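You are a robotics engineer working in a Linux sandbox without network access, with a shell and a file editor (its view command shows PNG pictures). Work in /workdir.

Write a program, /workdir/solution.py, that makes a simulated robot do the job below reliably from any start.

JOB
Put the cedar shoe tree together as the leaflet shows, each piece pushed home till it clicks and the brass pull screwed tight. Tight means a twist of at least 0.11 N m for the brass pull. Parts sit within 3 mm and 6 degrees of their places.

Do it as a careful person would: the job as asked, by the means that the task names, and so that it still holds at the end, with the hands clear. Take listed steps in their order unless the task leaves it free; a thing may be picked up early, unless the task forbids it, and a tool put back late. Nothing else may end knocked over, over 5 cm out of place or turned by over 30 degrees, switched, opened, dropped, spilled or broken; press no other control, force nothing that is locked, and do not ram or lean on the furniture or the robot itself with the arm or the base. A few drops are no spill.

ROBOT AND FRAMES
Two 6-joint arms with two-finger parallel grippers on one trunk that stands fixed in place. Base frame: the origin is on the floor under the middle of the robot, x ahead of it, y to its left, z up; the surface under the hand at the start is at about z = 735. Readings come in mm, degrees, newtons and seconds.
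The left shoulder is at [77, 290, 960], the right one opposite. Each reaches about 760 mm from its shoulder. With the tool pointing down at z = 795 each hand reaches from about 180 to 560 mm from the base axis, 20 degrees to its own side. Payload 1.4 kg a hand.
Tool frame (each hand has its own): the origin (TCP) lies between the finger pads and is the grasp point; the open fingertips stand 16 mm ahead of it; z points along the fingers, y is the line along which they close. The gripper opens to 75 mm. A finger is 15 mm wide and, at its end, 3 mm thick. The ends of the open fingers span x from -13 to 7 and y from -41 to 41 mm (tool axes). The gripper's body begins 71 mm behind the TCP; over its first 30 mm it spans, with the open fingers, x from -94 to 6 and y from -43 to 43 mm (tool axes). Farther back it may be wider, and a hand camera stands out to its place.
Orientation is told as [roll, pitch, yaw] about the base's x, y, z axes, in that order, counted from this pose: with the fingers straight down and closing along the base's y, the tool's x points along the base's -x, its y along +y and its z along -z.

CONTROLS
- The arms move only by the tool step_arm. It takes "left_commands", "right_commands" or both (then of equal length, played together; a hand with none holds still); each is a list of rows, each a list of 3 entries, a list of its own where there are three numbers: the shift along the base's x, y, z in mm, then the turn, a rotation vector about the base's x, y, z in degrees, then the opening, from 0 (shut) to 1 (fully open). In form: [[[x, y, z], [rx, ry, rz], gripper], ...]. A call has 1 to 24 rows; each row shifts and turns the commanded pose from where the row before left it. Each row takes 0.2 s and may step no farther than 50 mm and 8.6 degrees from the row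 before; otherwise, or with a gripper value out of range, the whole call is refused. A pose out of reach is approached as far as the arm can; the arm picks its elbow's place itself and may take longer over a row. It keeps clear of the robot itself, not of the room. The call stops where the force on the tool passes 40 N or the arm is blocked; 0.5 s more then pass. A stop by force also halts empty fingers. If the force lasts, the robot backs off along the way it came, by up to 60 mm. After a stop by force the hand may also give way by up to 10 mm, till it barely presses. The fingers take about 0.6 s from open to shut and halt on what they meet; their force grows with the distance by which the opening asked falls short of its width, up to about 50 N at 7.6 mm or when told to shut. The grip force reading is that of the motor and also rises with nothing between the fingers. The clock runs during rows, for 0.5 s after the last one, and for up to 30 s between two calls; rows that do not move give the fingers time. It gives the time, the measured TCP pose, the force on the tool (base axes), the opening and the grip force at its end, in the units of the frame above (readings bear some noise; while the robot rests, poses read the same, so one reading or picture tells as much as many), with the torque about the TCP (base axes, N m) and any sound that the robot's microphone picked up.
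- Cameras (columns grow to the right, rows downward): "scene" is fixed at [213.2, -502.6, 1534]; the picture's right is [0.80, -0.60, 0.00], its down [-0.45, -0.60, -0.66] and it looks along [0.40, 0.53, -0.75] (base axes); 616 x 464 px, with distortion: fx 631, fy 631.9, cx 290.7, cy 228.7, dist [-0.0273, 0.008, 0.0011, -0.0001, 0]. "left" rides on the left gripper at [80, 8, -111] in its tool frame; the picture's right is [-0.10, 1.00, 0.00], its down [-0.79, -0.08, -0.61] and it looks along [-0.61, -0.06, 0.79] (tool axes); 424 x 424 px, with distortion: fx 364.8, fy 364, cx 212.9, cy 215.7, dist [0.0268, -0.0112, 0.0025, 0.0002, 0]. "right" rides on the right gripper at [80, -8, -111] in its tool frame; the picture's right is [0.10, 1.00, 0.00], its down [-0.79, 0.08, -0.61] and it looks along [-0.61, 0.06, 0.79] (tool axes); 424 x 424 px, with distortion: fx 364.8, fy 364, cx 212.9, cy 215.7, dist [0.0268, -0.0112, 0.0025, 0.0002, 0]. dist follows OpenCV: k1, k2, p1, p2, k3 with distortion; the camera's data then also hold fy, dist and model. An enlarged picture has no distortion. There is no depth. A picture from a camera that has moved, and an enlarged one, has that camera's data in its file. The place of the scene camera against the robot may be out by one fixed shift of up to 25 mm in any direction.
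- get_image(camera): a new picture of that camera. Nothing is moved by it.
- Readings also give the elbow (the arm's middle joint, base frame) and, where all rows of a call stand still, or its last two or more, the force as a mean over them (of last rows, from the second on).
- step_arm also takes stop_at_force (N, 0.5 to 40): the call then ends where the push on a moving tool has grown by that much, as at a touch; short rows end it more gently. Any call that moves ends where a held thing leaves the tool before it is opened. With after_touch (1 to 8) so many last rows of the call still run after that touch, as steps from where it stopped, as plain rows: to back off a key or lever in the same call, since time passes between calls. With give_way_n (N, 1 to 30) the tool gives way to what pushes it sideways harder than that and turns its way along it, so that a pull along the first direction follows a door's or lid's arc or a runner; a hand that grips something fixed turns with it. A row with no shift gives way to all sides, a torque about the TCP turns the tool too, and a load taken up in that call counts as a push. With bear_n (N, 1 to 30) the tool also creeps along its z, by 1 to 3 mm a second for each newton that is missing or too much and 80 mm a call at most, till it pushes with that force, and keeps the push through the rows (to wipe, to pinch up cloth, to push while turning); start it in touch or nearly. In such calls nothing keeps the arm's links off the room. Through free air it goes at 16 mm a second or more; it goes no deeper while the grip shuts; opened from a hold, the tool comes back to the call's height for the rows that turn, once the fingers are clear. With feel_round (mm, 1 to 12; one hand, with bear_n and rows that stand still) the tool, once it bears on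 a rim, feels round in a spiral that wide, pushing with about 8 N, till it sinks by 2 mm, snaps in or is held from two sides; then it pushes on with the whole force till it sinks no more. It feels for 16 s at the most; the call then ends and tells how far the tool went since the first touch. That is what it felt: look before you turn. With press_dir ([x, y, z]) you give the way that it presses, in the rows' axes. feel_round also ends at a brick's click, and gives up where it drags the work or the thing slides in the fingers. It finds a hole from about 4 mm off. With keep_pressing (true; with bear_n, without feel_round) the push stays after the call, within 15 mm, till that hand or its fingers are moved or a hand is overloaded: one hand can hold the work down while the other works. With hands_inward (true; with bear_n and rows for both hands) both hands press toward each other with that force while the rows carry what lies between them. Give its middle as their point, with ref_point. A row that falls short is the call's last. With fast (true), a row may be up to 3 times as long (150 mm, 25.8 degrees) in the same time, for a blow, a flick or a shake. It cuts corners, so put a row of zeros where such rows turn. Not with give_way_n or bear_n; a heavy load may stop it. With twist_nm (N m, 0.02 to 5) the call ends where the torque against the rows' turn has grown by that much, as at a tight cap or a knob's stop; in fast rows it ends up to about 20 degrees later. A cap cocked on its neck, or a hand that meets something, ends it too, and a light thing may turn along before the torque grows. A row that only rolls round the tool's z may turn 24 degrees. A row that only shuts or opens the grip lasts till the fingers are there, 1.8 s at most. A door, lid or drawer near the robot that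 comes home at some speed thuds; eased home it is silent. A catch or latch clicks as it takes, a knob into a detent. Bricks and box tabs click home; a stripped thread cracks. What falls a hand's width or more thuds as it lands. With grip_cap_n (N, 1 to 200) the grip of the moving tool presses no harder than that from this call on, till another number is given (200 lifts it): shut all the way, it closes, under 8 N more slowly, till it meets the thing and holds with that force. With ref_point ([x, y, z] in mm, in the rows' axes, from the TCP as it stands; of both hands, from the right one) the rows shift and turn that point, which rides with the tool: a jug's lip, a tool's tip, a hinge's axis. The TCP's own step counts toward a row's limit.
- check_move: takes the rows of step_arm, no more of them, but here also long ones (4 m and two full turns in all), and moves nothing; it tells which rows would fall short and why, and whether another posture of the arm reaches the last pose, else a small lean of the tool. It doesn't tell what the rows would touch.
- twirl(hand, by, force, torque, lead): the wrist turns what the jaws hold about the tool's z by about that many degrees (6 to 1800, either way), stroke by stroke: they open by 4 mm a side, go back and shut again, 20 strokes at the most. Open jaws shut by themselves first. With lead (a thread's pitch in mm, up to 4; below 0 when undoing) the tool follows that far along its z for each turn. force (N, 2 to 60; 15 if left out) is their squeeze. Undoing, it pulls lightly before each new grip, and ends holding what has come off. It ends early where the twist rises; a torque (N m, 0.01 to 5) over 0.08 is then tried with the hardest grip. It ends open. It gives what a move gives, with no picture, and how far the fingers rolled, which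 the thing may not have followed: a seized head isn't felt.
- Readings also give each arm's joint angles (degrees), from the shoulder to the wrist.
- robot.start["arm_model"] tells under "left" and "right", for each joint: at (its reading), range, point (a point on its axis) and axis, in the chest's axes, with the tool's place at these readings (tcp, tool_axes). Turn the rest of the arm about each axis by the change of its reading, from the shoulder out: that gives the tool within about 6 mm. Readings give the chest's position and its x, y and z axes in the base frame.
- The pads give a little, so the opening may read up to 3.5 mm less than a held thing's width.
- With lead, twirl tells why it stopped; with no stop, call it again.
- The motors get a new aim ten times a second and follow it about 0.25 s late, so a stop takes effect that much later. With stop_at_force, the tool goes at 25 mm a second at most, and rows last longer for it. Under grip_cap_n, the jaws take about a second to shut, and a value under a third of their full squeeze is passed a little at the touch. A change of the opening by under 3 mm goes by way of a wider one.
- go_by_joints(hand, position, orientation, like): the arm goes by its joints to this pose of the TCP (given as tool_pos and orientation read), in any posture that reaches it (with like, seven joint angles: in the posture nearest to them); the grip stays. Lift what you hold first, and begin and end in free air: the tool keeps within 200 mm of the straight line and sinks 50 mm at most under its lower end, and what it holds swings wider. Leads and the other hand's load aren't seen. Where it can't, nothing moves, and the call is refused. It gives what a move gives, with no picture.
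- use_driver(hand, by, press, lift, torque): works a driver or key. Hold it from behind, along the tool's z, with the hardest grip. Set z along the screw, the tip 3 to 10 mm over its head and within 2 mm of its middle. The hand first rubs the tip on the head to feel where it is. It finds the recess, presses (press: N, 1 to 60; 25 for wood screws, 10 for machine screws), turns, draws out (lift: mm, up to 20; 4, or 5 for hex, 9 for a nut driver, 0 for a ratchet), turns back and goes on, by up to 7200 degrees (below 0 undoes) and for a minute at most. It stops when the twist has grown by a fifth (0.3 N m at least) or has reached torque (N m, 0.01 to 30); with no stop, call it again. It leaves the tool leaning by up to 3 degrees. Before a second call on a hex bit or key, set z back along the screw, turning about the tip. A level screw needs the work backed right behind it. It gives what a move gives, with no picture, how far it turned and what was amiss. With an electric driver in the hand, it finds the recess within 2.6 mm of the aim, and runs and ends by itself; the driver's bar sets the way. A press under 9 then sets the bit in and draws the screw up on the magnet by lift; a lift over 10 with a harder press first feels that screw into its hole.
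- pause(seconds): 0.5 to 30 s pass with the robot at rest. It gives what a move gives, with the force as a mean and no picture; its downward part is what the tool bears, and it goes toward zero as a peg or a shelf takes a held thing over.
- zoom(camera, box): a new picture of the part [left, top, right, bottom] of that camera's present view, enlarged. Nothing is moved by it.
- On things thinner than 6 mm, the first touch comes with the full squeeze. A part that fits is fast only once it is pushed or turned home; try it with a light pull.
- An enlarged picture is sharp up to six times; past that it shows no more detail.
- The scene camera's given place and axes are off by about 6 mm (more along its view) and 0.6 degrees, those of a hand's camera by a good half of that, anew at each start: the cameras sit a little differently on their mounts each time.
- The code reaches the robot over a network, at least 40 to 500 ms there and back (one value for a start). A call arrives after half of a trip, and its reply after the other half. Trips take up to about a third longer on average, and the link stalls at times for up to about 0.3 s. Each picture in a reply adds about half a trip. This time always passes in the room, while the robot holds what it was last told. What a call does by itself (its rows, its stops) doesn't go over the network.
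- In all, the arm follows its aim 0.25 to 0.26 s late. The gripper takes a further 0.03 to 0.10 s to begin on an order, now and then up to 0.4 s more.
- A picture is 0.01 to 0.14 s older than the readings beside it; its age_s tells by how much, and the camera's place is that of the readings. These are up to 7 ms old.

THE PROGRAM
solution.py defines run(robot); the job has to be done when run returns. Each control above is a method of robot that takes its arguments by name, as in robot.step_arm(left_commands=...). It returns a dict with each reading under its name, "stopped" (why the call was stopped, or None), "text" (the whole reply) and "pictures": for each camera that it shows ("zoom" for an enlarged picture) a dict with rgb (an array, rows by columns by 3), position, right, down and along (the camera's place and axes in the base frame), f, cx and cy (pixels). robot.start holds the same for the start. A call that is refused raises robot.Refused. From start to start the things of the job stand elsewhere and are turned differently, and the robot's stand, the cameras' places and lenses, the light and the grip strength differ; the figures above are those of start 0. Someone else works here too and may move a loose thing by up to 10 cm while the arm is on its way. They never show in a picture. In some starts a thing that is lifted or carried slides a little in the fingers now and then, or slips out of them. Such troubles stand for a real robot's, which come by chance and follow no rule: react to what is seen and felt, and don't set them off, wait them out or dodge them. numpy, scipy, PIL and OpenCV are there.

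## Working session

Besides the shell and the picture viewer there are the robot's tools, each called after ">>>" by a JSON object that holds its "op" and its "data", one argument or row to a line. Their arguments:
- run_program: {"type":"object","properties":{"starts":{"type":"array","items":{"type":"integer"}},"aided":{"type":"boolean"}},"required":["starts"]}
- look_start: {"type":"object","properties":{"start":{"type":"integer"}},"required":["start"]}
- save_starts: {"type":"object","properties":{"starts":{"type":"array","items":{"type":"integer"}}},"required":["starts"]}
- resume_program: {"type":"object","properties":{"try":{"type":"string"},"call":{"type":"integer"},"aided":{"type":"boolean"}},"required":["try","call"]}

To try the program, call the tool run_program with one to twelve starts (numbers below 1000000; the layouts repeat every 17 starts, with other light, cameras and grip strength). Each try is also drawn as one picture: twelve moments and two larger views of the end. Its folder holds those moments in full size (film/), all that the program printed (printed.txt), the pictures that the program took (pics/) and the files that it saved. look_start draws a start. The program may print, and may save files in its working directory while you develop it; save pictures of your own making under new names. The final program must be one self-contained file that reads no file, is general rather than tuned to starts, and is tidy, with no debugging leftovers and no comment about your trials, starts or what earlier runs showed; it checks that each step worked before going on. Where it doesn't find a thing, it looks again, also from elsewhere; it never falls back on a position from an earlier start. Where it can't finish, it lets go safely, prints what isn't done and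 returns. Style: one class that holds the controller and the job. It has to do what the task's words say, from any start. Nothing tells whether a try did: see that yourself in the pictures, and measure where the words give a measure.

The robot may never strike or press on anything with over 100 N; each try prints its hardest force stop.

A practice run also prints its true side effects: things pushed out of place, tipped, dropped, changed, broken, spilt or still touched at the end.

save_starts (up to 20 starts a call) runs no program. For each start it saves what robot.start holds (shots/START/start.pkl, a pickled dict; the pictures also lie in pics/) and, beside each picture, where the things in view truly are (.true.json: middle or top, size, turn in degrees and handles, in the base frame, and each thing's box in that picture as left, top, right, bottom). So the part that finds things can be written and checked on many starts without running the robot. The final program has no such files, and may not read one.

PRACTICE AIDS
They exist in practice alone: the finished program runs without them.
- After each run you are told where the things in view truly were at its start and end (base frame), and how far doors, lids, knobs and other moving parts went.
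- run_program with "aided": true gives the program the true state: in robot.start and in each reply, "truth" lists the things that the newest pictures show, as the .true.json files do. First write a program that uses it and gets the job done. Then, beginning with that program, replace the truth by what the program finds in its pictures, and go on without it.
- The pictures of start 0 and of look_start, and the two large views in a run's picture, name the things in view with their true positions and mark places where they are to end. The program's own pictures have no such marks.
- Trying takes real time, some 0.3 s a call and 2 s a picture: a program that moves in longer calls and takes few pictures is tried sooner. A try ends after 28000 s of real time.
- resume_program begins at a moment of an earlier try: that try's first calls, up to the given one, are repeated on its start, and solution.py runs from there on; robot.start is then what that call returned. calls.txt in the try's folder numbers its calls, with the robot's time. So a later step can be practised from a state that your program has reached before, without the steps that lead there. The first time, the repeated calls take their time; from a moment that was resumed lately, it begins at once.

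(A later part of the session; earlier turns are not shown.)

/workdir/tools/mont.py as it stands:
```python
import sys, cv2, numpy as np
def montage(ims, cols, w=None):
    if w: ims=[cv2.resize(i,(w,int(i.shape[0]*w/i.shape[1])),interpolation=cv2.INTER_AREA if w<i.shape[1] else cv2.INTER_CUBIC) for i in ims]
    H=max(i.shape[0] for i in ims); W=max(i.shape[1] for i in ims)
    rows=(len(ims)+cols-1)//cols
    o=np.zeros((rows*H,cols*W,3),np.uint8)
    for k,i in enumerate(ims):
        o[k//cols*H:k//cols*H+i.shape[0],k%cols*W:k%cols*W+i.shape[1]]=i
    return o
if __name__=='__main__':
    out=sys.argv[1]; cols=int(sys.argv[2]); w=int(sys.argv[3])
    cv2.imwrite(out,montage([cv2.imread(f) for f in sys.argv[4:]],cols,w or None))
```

View /workdir/scratch/a.png

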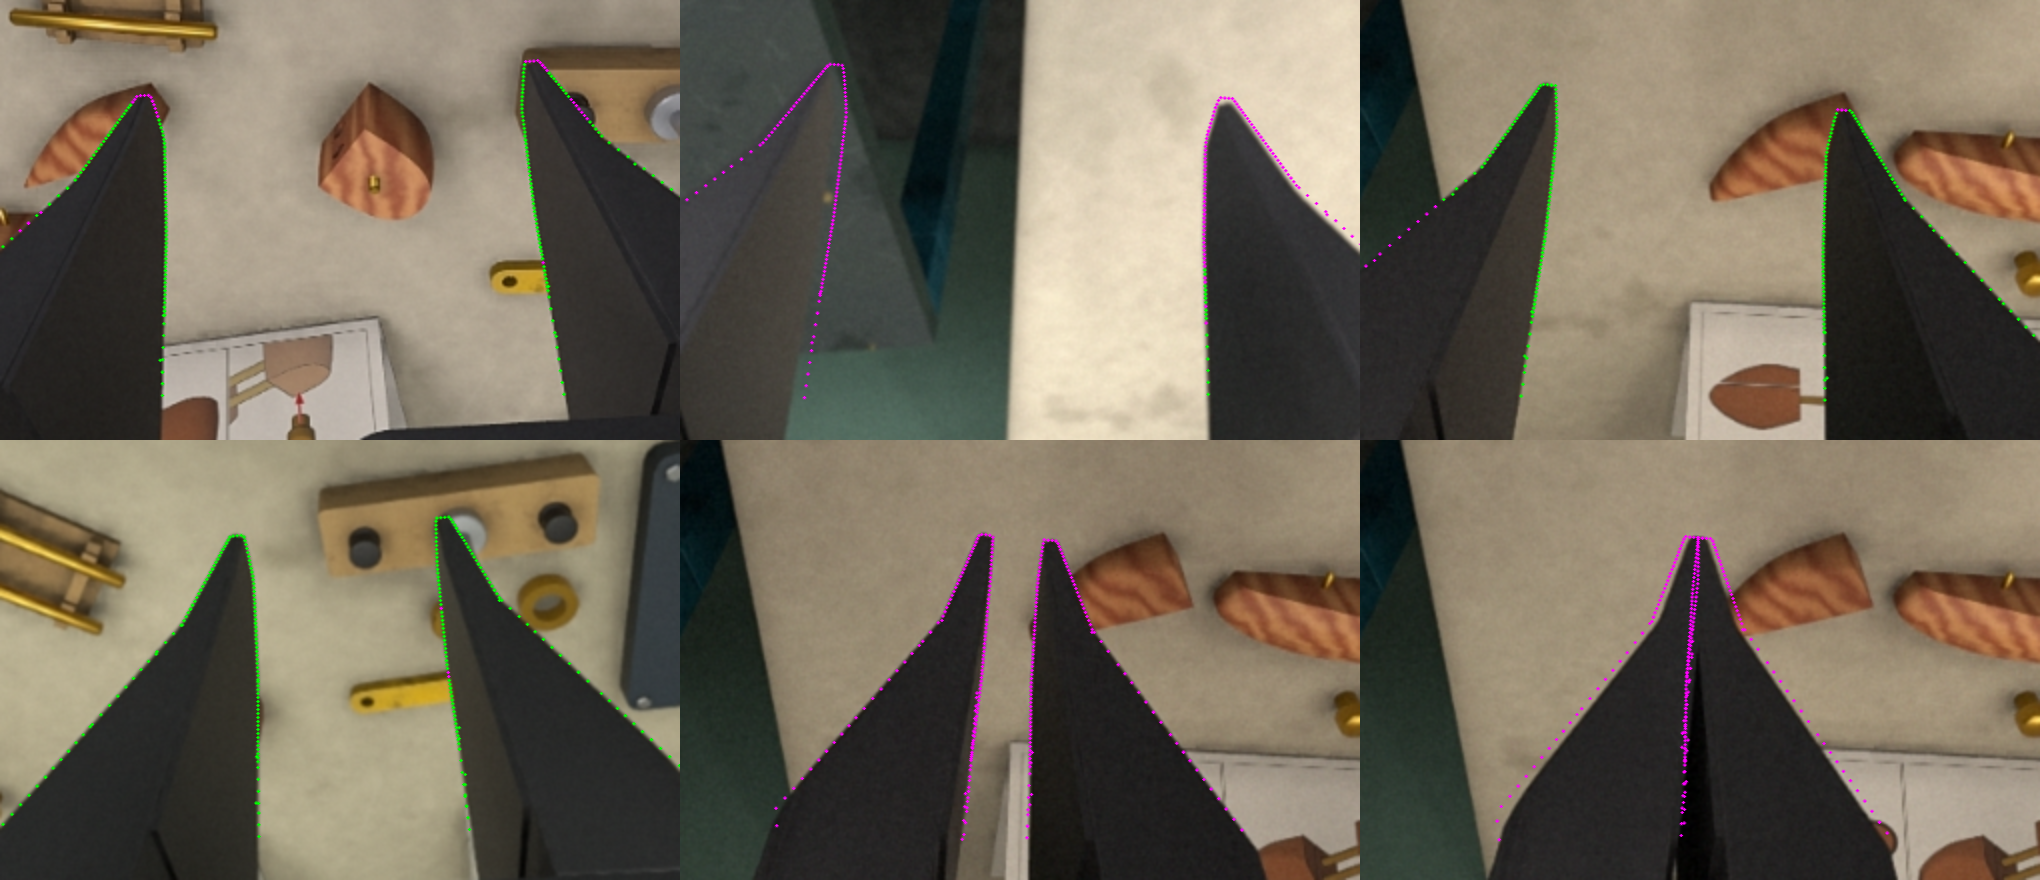

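View /workdir/scratch/b.png

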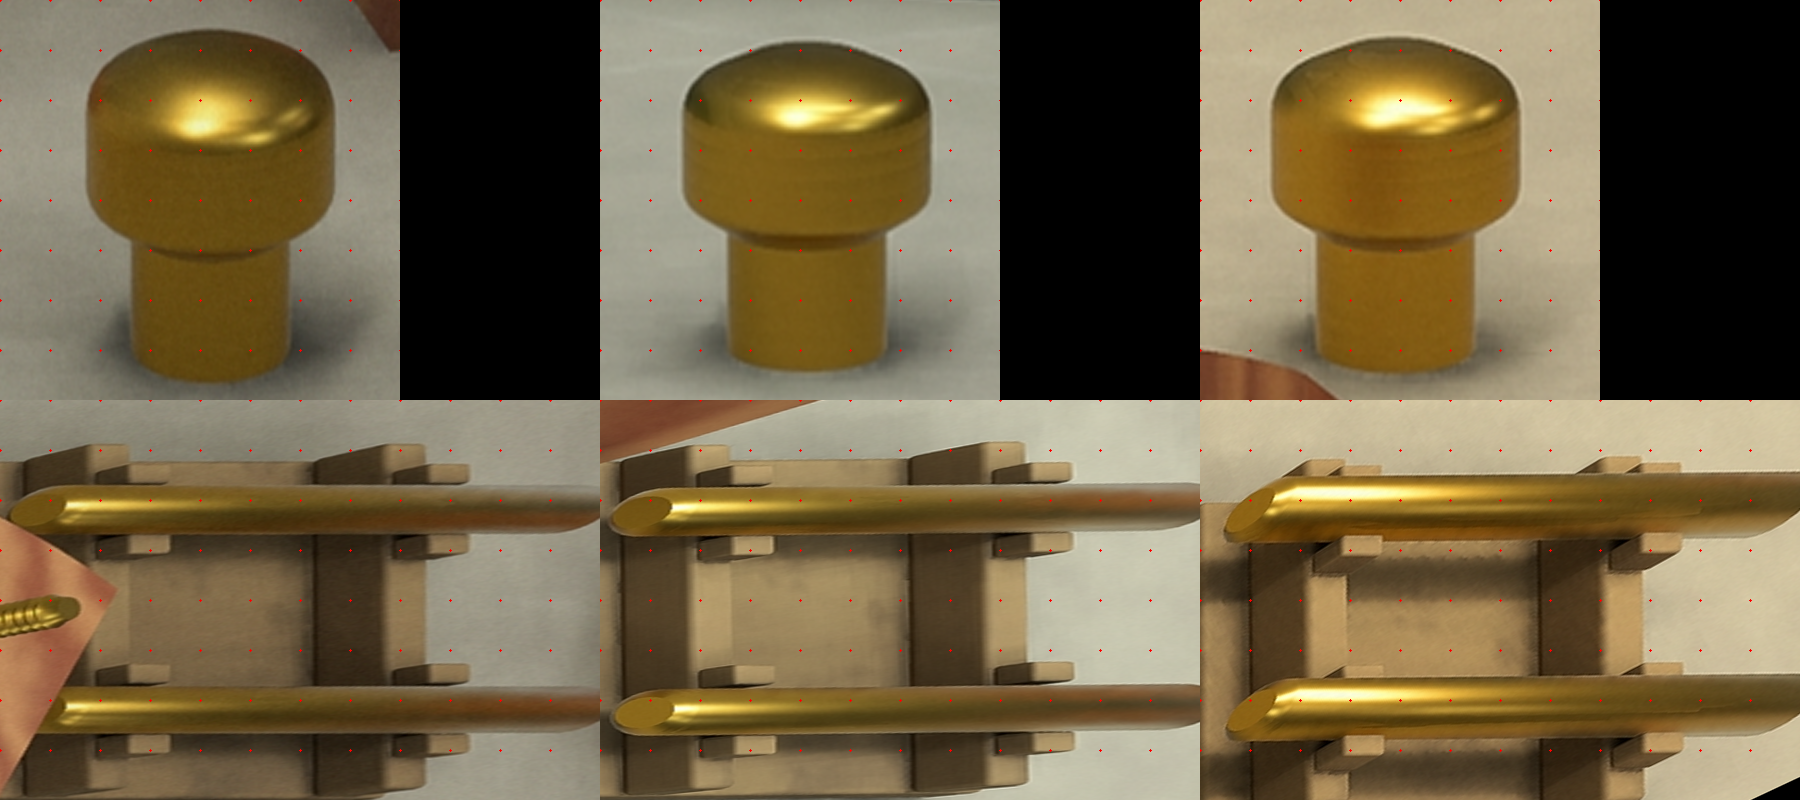

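```bash
cd /workdir && ls -la . tools scratch runs && cat tools/lib0.py && cat tools/model_fit.py
```

```text
.:
total 40
drwxr-xr-x  8 agent agent 4096 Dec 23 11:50 .
drwxr-xr-x 22 root  root  4096 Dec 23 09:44 ..
drwxr-xr-x  2 agent agent 4096 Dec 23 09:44 pics
drwxr-xr-x 15 agent agent 4096 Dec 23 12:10 runs
drwxr-xr-x  2 agent agent 4096 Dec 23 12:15 scratch
drwxr-xr-x 19 agent agent 4096 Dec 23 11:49 shots
-rw-r--r--  1 agent agent 4944 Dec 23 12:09 solution.py
drwxr-xr-x  3 agent agent 4096 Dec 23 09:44 start0
drwxr-xr-x  2 agent agent 4096 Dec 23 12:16 tools

runs:
total 60
drwxr-xr-x 15 agent agent 4096 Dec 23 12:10 .
drwxr-xr-x  8 agent agent 4096 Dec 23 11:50 ..
drwxr-xr-x  3 agent agent 4096 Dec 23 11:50 002_start1
drwxr-xr-x  4 agent agent 4096 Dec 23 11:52 003_start0
drwxr-xr-x  4 agent agent 4096 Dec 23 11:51 003_start2
drwxr-xr-x  4 agent agent 4096 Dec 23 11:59 004_start6
drwxr-xr-x  4 agent agent 4096 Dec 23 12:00 005_start1
drwxr-xr-x  4 agent agent 4096 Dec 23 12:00 005_start13
drwxr-xr-x  4 agent agent 4096 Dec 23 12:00 005_start14
drwxr-xr-x  4 agent agent 4096 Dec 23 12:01 005_start2
drwxr-xr-x  4 agent agent 4096 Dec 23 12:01 005_start6
drwxr-xr-x  4 agent agent 4096 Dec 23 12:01 005_start7
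drwxr-xr-x  4 agent agent 4096 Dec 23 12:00 005_start8
drwxr-xr-x  4 agent agent 4096 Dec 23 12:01 005_start9
drwxr-xr-x  4 agent agent 4096 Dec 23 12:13 006_start6

scratch:
total 10040
drwxr-xr-x 2 agent agent    4096 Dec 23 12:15 .
drwxr-xr-x 8 agent agent    4096 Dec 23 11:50 ..
-rw-r--r-- 1 agent agent 1818276 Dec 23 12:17 a.png
-rw-r--r-- 1 agent agent 1178133 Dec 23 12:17 b.png
-rw-r--r-- 1 agent agent     670 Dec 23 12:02 col.py
-rw-r--r-- 1 agent agent    1062 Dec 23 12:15 fing0.py
-rw-r--r-- 1 agent agent   19333 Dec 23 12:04 fit1.pkl
-rw-r--r-- 1 agent agent   19367 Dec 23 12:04 fit2.pkl
-rw-r--r-- 1 agent agent   20796 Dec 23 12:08 fit3.pkl
-rw-r--r-- 1 agent agent    1767 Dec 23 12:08 kin1.py
-rw-r--r-- 1 agent agent 3736858 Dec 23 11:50 sc_a.png
-rw-r--r-- 1 agent agent 3451817 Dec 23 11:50 sc_b.png
-rw-r--r-- 1 agent agent    1441 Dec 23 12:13 step1.py

tools:
total 56
drwxr-xr-x 2 agent agent 4096 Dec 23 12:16 .
drwxr-xr-x 8 agent agent 4096 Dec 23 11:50 ..
-rw-r--r-- 1 agent agent 1219 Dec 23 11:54 e1.py
-rw-r--r-- 1 agent agent  698 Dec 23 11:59 e2.py
-rw-r--r-- 1 agent agent  906 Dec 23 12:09 e3.py
-rw-r--r-- 1 agent agent 5312 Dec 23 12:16 fing_fit.py
-rw-r--r-- 1 agent agent 4038 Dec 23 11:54 lib0.py
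-rw-r--r-- 1 agent agent 9918 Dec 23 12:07 model_fit.py
-rw-r--r-- 1 agent agent 3448 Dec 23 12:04 model_fit2.py
-rw-r--r-- 1 agent agent 2540 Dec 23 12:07 model_fit3.py
-rw-r--r-- 1 agent agent  634 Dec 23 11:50 mont.py
import numpy as np, pickle, cv2, time
from scipy.spatial.transform import Rotation as Rot
R0=np.diag([-1.,1,-1])
def rv(v): return Rot.from_rotvec(np.radians(v)).as_matrix()
def vec(R): return np.degrees(Rot.from_matrix(R).as_rotvec())
def rz(a): return rv([0,0,a])
def ry(a): return rv([0,a,0])
def rx(a): return rv([a,0,0])
def pose(R,p):
    T=np.eye(4); T[:3,:3]=R; T[:3,3]=p; return T
inv=np.linalg.inv
def read_pose(r,h):
    return pose(Rot.from_euler('xyz',r[h+'_orientation'],degrees=True).as_matrix()@R0,r[h+'_tool_pos'])
def cam_pose(p):
    R=np.array([p['right'],p['down'],p['along']],float).T
    u,_,vt=np.linalg.svd(R)
    return pose(u@vt,p['position'])
class Kin:
    def __init__(s,st,h):
        m=st['arm_model'][h]; k=[0,1,3,4,5,6]; s.k=k
        s.at=np.array(m['at'])[k]; s.rng=np.array(m['range'])[k]
        C=np.array(st['chest axes']).T; c=np.array(st['chest position'])
        s.pt=np.array(m['point'])[k]@C.T+c; ax=np.array(m['axis'])[k]@C.T; s.ax=ax/np.linalg.norm(ax,axis=1)[:,None]
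        u,_,vt=np.linalg.svd(C@np.array(m['tool_axes']).T)
        s.T=pose(u@vt,C@m['tcp']+c)
    def fk(s,q,jac=False):
        M=np.eye(4); A=[];P=[]
        for i in range(6):
            A.append(M[:3,:3]@s.ax[i]); P.append(M[:3,:3]@s.pt[i]+M[:3,3])
            R=cv2.Rodrigues(s.ax[i]*np.radians(q[i]-s.at[i]))[0]
            M=M@pose(R,s.pt[i]-R@s.pt[i])
        T=M@s.T
        if not jac: return T
        A=np.array(A);P=np.array(P)
        return T,np.vstack([np.cross(A,T[:3,3]-P).T*np.pi/180,A.T]),P
    def ik(s,T,q=None,margin=3):
        q=(s.at if q is None else np.array(q,float)).copy()
        w=np.array([1,1,1,4,4,4.])
        for it in range(60):
            F,J,_=s.fk(q,True)
            e=np.r_[T[:3,3]-F[:3,3],vec(T[:3,:3]@F[:3,:3].T)]*w
            if np.abs(e).max()<0.05: break
            J=J*w[:,None]
            d=np.linalg.solve(J.T@J+0.05*np.eye(6),J.T@e)
            d*=min(1,20/np.abs(d).max())
            q=np.clip(q+d,s.rng[:,0]+margin,s.rng[:,1]-margin)
        return q,np.linalg.norm(e)
class Base:
    def __init__(s,robot):
        s.robot=robot; s.r=robot.start; s.log=[]
        s.cmd={h:read_pose(s.r,h) for h in('left','right')}
        s.grip={h:s.r[h+'_finger_gap']/75.1 for h in('left','right')}
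        for h in s.grip: s.grip[h]=min(1,s.grip[h])
        s.kin={h:Kin(robot.start,h) for h in('left','right')} if 'arm_model' in robot.start else None
        s.camT={h:inv(read_pose(s.r,h))@cam_pose(s.r['pictures'][h]) for h in('left','right') if h in s.r['pictures']}
    def q(s,h): return np.array(s.r[h+'_joint angles'])[[0,1,3,4,5,6]]
    def pose(s,h): return read_pose(s.r,h)
    def step(s,rows,**kw):
        s.r=s.robot.step_arm(**{h+'_commands':v for h,v in rows.items()},**kw)
        for h,v in rows.items():
            for d,w,g in v:
                s.cmd[h]=pose(rv(w)@s.cmd[h][:3,:3],s.cmd[h][:3,3]+d); s.grip[h]=g
        if s.r['stopped']: print('STOP',s.r['stopped'])
        return s.r
    def move(s,h,T,speed=35,turn=7,g=None,hold=0,**kw):
        d=T[:3,3]-s.cmd[h][:3,3]; w=vec(T[:3,:3]@s.cmd[h][:3,:3].T)
        n=max(1,int(np.ceil(max(np.linalg.norm(d)/speed,np.linalg.norm(w)/turn))))
        g=s.grip[h] if g is None else g
        rows=[[(d/n).tolist(),(w/n).tolist(),g]]*n+[[[0,0,0],[0,0,0],g]]*hold
        for i in range(0,len(rows),24):
            s.step({h:rows[i:i+24]},**kw)
            if s.r['stopped']: break
        return s.r
    def err(s,h):
        P=s.pose(h); return np.round(P[:3,3]-s.cmd[h][:3,3],1),np.round(vec(P[:3,:3]@s.cmd[h][:3,:3].T),1)
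    def snap(s,cam,box=None,tag=''):
        r=s.robot.get_image(camera=cam) if box is None else s.robot.zoom(camera=cam,box=[int(round(b)) for b in box])
        p=r['pictures'][cam if box is None else 'zoom']
        s.log.append(dict(tag=tag,cam=cam,box=box,pic=p,truth=r.get('truth'),r={k:v for k,v in s.r.items() if k not in('pictures','truth','text')},cmd={h:s.cmd[h].copy() for h in s.cmd}))
        return p
    def save(s): pickle.dump(s.log,open('log.pkl','wb'))
import sys,pickle,glob,json; sys.path.insert(0,'tools')
from lib0 import *
from mont import montage
import scipy.sparse as sp, scipy.sparse.linalg as spl
from scipy.ndimage import map_coordinates, gaussian_filter1d
NAMES={'cedar toe block':'toe','cedar side wing':'wing','cedar heel block':'heel'}
class View:
    def __init__(s,p):
        s.p=p; s.rgb=p['rgb'].astype(np.float32); s.f=p['f']; s.fy=p.get('fy',p['f']); s.c=np.array([p['cx'],p['cy']]); s.d=p.get('dist')
        im=cv2.GaussianBlur(s.rgb,(0,0),0.8)+6; L=np.log(im); u=L[...,0]-L[...,1]; v=L[...,1]-L[...,2]
        m=(u<np.percentile(u,10)+0.14)&(im[...,1]>70)&(u>-0.03)
        s.u0,s.v0=np.median(u[m]),np.median(v[m]); s.u=u-s.u0; s.v=v-s.v0; s.g=im[...,1]; s.g0=np.median(s.g[m])
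        s.a=s.rgb[...,0]-np.exp(s.u0)*s.rgb[...,1]
        s.wood=(s.u>0.24)&(s.v<0.55)
    def px(s,X):
        x=X[:,:2]/X[:,2:]
        if s.d is not None:
            k1,k2,p1,p2=s.d[:4]; r=(x**2).sum(1); a,b=x.T
            x=x*(1+k1*r+k2*r*r)[:,None]+np.c_[2*p1*a*b+p2*(r+2*a*a),p1*(r+2*b*b)+2*p2*a*b]
        return x*[s.f,s.fy]+s.c
def samp(img,P): return map_coordinates(img,[P[...,1],P[...,0]],order=1,mode='nearest')
def tf(T,X): return X@T[:3,:3].T+T[:3,3]
def init_models():
    M={}
    xs=np.array([0,12,24,36,48,60,72,83,92,100,107,112,116,118.])
    yo=np.interp(xs,[0,30,45,60,75,88,98,106,112,116,118],[23.5,26,26.5,26,22,17,12,6,0,-6,-12])
    top=np.interp(xs,[0,105,118],[49.5,21,13]); sh=np.interp(xs,[0,118],[33,12])
    V=[];F=[];rings=[]
    def ring(P,fix):
        i0=len(V); 
        for k,p in enumerate(P):
            V.append(p); f=list(fix); 
            if k==0: f[0]=1
            F.append(f)
        rings.append(list(range(i0,len(V))))
    ring(np.c_[xs,yo-2,0*xs],[0,0,1]); ring(np.c_[xs,yo,sh*0.55],[0,0,0]); ring(np.c_[xs,yo,sh],[0,0,0])
    ring(np.c_[xs,np.interp(xs,[0,100,118],[7.5,0,-13]),top+np.interp(xs,[0,100,118],[2.5,2,0])],[0,0,0])
    ring(np.c_[xs*116/118,0*xs-15,top],[0,1,0])
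    ring(np.array([[0,-15,0],[116,-15,0.]]),[0,1,1])
    M['toe']=(np.array(V),np.array(F,bool),rings)
    V=[];F=[];rings=[]
    xs=np.array([0,10,20,30,40,50,60,70,79,87,94,99,104.])
    yo=-16-np.interp(xs,[0,20,40,55,70,85,95,104],[18,23,25,24,20,13,7,0.5]); top=np.interp(xs,[0,97,104],[49,21,15]); sh=np.interp(xs,[0,104],[30,13])
    ring(np.c_[xs,yo+1.5*(xs<100),0*xs],[0,0,1]); ring(np.c_[xs,yo,sh*0.5],[0,0,0]); ring(np.c_[xs,yo,sh*0.85],[0,0,0]); ring(np.c_[xs,yo+2.5*(xs<100),sh*1.1],[0,0,0])
    ring(np.c_[xs,0*xs-16,top],[0,1,0]); ring(np.array([[0,-16,0],[103,-16,0.]]),[0,1,1])
    M['wing']=(np.array(V),np.array(F,bool),rings)
    V=[];F=[];rings=[]
    for z,w,l in((0,24,55),(8,25.7,58),(17,26.5,59),(28,26,58.5),(39,24.3,56),(50,21.5,52)):
        a=np.radians([0,15,30,45,60,75,90])
        P=np.vstack([[[0,w*.97,z],[-12,w,z]],np.c_[-(l-30)-30*np.sin(a),w*np.cos(a),z+0*a]])
        ring(P,[0,0,1])
    M['heel']=(np.array(V),np.array(F,bool),rings)
    return M
def full(name,V): return np.vstack([V,V*[1,-1,1]]) if name=='heel' and len(V)<60 else V
def contour(v,T,V,step=5):
    P=v.px(tf(T,V)); h=cv2.convexHull(P.astype(np.float32),returnPoints=False,clockwise=False)[:,0]
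    a,b=h,np.roll(h,-1); d=P[b]-P[a]; L=np.linalg.norm(d,axis=1); cum=np.r_[0,np.cumsum(L)]
    s=np.arange(step/2,cum[-1],step); k=np.searchsorted(cum,s)-1; t=(s-cum[k])/L[k]
    n=np.c_[d[k,1],-d[k,0]]/L[k][:,None]
    X=V[a[k]]*(1-t)[:,None]+V[b[k]]*t[:,None]
    return a[k],b[k],t,X,v.px(tf(T,X)),n
def edges(v,P,n,rng):
    s=np.arange(-rng-3,rng+3.01,0.5); Q=P[:,None]+n[:,None]*s[None,:,None]
    a=samp(v.a,Q); u=samp(v.u,Q); vv=samp(v.v,Q); g=samp(v.g,Q)
    d=-gaussian_filter1d(a,1.6,axis=1,order=1)
    sc=d[:,6:-6]*((u[:,:-12]>0.24)&(vv[:,:-12]<0.55)&(u[:,12:]<0.10)&(vv[:,12:]<0.2)&(g[:,12:]>0.42*v.g0))*np.exp(-0.5*(s[6:-6]/rng)**2)
    k=sc.argmax(1); i=np.arange(len(P)); ok=sc[i,k]>0.5; k=k+6
    d0,d1,d2=d[i,k-1],d[i,k],d[i,k+1]; off=s[k]+0.5*np.clip(0.5*(d0-d2)/(d0-2*d1+d2-1e-9),-1,1)
    E=P+n*off[:,None]; H,W=v.a.shape
    ok&=(E.min(1)>4)&(E[:,0]<W-5)&(E[:,1]<H-5)
    return off,ok
def planar(x): return pose(rz(x[2]),[x[0],x[1],735])
def load():
    views=[];cams={};truth={}
    for d in sorted(glob.glob('runs/00[45]_*')+sys.argv[2:]):
        log=pickle.load(open(d+'/log.pkl','rb')); s=int(d.split('start')[1])
        for c in('scene','left','right'):
            for t in json.load(open(f'shots/{s}/pics/000_{c}.true.json'))['things']:
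                if t['name'] in NAMES: truth[(s,NAMES[t['name']])]=t
        for e in log:
            key=(d,e['cam'],tuple(np.round(e['pic']['position'],0)))
            cams.setdefault(key,cam_pose(e['pic'])); v=View(e['pic']); v.key=key; v.start=s; v.tag=e['tag']; v.e=e; views.append(v)
    return views,cams,truth
def solve(views,cams,cams0,objs,objs0,M,rng,shape,smooth=0.3):
    idx={};N=0
    for k in cams: idx[k]=N;N+=6
    for k in objs: idx[k]=N;N+=3
    for k in M: idx[k]=N;N+=M[k][0].size
    R=[];C=[];D=[];res=[];row=0;stat={k:[] for k in M}
    def add(cols,vals,r):
        nonlocal row
        R.append(np.repeat(np.arange(row,row+len(r)),cols.shape[1]));C.append(cols.ravel());D.append(vals.ravel());res.append(r);row+=len(r)
    for v in views:
        v.dbg=[]
        for name in M:
            if (v.start,name) not in objs: continue
            O=planar(objs[v.start,name]); Tc=inv(cams[v.key]); T=Tc@O; V=full(name,M[name][0]); nv=len(M[name][0])
            if tf(T,V)[:,2].min()<30: continue
            c=v.px(tf(T,V.mean(0)[None]))[0]
            if abs(c[0]-v.c[0])>3*v.f or c.min()<-60 or c[0]>v.a.shape[1]+60 or c[1]>v.a.shape[0]+60: continue
            a,b,t,X,P,n=contour(v,T,V); Xc=tf(T,X); mm=Xc[:,2].mean()/v.f
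            off,ok=edges(v,P,n,max(1.5,rng/mm))
            v.dbg.append((P,n,off,ok))
            if ok.sum()<10: continue
            a,b,t,X,Xc,n,off=[q[ok] for q in(a,b,t,X,Xc,n,off)]
            G=np.c_[n,-(n*Xc[:,:2]).sum(1)/Xc[:,2]]*(v.f/Xc[:,2:])*mm; r=off*mm
            stat[name].append(r)
            w=1/np.sqrt(1+(r/(0.25*rng+0.05))**2)/max(0.15,mm*0.7)
            Go=G@T[:3,:3]; Gw=G@Tc[:3,:3]
            J=np.c_[-G,-np.cross(Xc,G)*np.pi/180,Gw[:,:2],np.cross(X,Go)[:,2]*np.pi/180]
            cols=np.tile(np.r_[idx[v.key]+np.arange(6),idx[v.start,name]+np.arange(3)],(len(r),1))
            if shape:
                for vi,tt in((a,1-t),(b,t)):
                    sg=np.where(vi[:,None]>=nv,[1,-1,1],1)
                    J=np.c_[J,Go*sg*tt[:,None]*~M[name][1][vi%nv]]; cols=np.c_[cols,idx[name]+3*(vi%nv)[:,None]+np.arange(3)]
            add(cols,J*w[:,None],r*w)
    for k in cams:
        E=inv(cams[k])@cams0[k]; sg=np.array([6,6,10,.6,.6,.6]) if k[1]=='scene' else np.array([15,15,15,4,4,4.])
        add((idx[k]+np.arange(6))[:,None],(0.5/sg)[:,None],0.5*np.r_[E[:3,3],vec(E[:3,:3])]/sg)
    for k in objs:
        sg=np.array([3,3,3.])
        add((idx[k]+np.arange(3))[:,None],(1/sg)[:,None],(objs0[k]-objs[k])/sg)
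    for k,(V,F,rings) in M.items():
        add((idx[k]+np.arange(V.size))[:,None],np.full((V.size,1),1.5),np.zeros(V.size))
        if shape:
            for rg in rings:
                rg=np.array(rg)
                if len(rg)<4: continue
                tri=np.c_[rg[:-3],rg[1:-2],rg[2:-1],rg[3:]]; cf=np.array([1,-3,3,-1.])
                for ax in range(3):
                    add(idx[k]+3*tri+ax,smooth*cf*~F[tri,ax],-smooth*(V[tri,ax]@cf))
    A=sp.csr_matrix((np.concatenate(D),(np.concatenate(R),np.concatenate(C))),shape=(row,N)); r=np.concatenate(res)
    x=np.linalg.solve((A.T@A).toarray(),A.T@r)
    for k in cams: d=x[idx[k]:idx[k]+6]; cams[k]=cams[k]@pose(rv(d[3:]),d[:3])
    for k in objs: objs[k]=objs[k]+x[idx[k]:idx[k]+3]
    for k in M: M[k][0][...]+=x[idx[k]:idx[k]+M[k][0].size].reshape(-1,3)*~M[k][1]
    return {k:(sum(map(len,s)),round(float(np.median(np.abs(np.concatenate(s)))),3),round(float(np.concatenate(s).std()),3)) for k,s in stat.items()}
def draw(views,fn):
    ims=[]
    for v in views:
        im=np.ascontiguousarray(v.p['rgb'][...,::-1])
        for P,n,off,ok in v.dbg:
            for p,o in zip(P,ok): cv2.circle(im,tuple(np.round(p*4).astype(int)),6,(0,255,0) if o else (255,0,255),-1,cv2.LINE_AA,2)
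        ims.append(cv2.resize(im,(240,200),interpolation=cv2.INTER_AREA))
    cv2.imwrite(fn,montage(ims,8))
if __name__=='__main__':
    views,cams,truth=load(); cams0=dict(cams); M=init_models(); objs={}
    for (s,name),t in truth.items():
        yaw=t['yaw']+{'toe':90,'wing':-43,'heel':-90}[name]; c={'toe':[59,0,0],'wing':[50,-28,0],'heel':[-29,0,0]}[name]
        objs[s,name]=np.r_[(np.array(t['centre'])-rz(yaw)@c)[:2],yaw]
    objs0=dict(objs)
    # coarse: turn each camera so that the tagged part's silhouette overlaps best
    done=set()
    for v in views:
        if v.key in done or v.tag not in NAMES: continue
        done.add(v.key); name=NAMES[v.tag]
        m=np.zeros(v.a.shape,np.float32); pad=100
        for nm in M:
            X=tf(inv(cams[v.key])@planar(objs[v.start,nm]),full(nm,M[nm][0]))
            if X[:,2].min()>30 and (nm==name or v.d is not None) and np.abs(X[:,:2]/X[:,2:]).max()<1: cv2.fillConvexPoly(m,cv2.convexHull(v.px(X).astype(np.int32)),1)
        W=cv2.copyMakeBorder(v.wood.astype(np.float32)*2-1,pad,pad,pad,pad,0,value=0)
        sc=cv2.matchTemplate(W,m,cv2.TM_CCORR); y,x=np.unravel_index(sc.argmax(),sc.shape)
        cams[v.key]=cams[v.key]@pose(rv(np.degrees([(y-pad)/v.f,-(x-pad)/v.f,0])),[0,0,0])
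    for rng,shape in [(8,0)]*5+[(5,0)]*3+[(4,1)]*6+[(2,1)]*8+[(1,1)]*10+[(0.6,1)]*10:
        st=solve(views,cams,cams0,objs,objs0,M,rng,shape)
    print(st)
    for k in objs: print(k,np.round(objs[k]-objs0[k],1),end='; ')
    draw([v for v in views if v.d is None and v.tag in NAMES],'scratch/a.png')
    pickle.dump((cams,cams0,objs,objs0,M),open('scratch/fit1.pkl','wb'))
    for k in M: V=full(k,M[k][0]); print(k,V.min(0).round(1),V.max(0).round(1))
```

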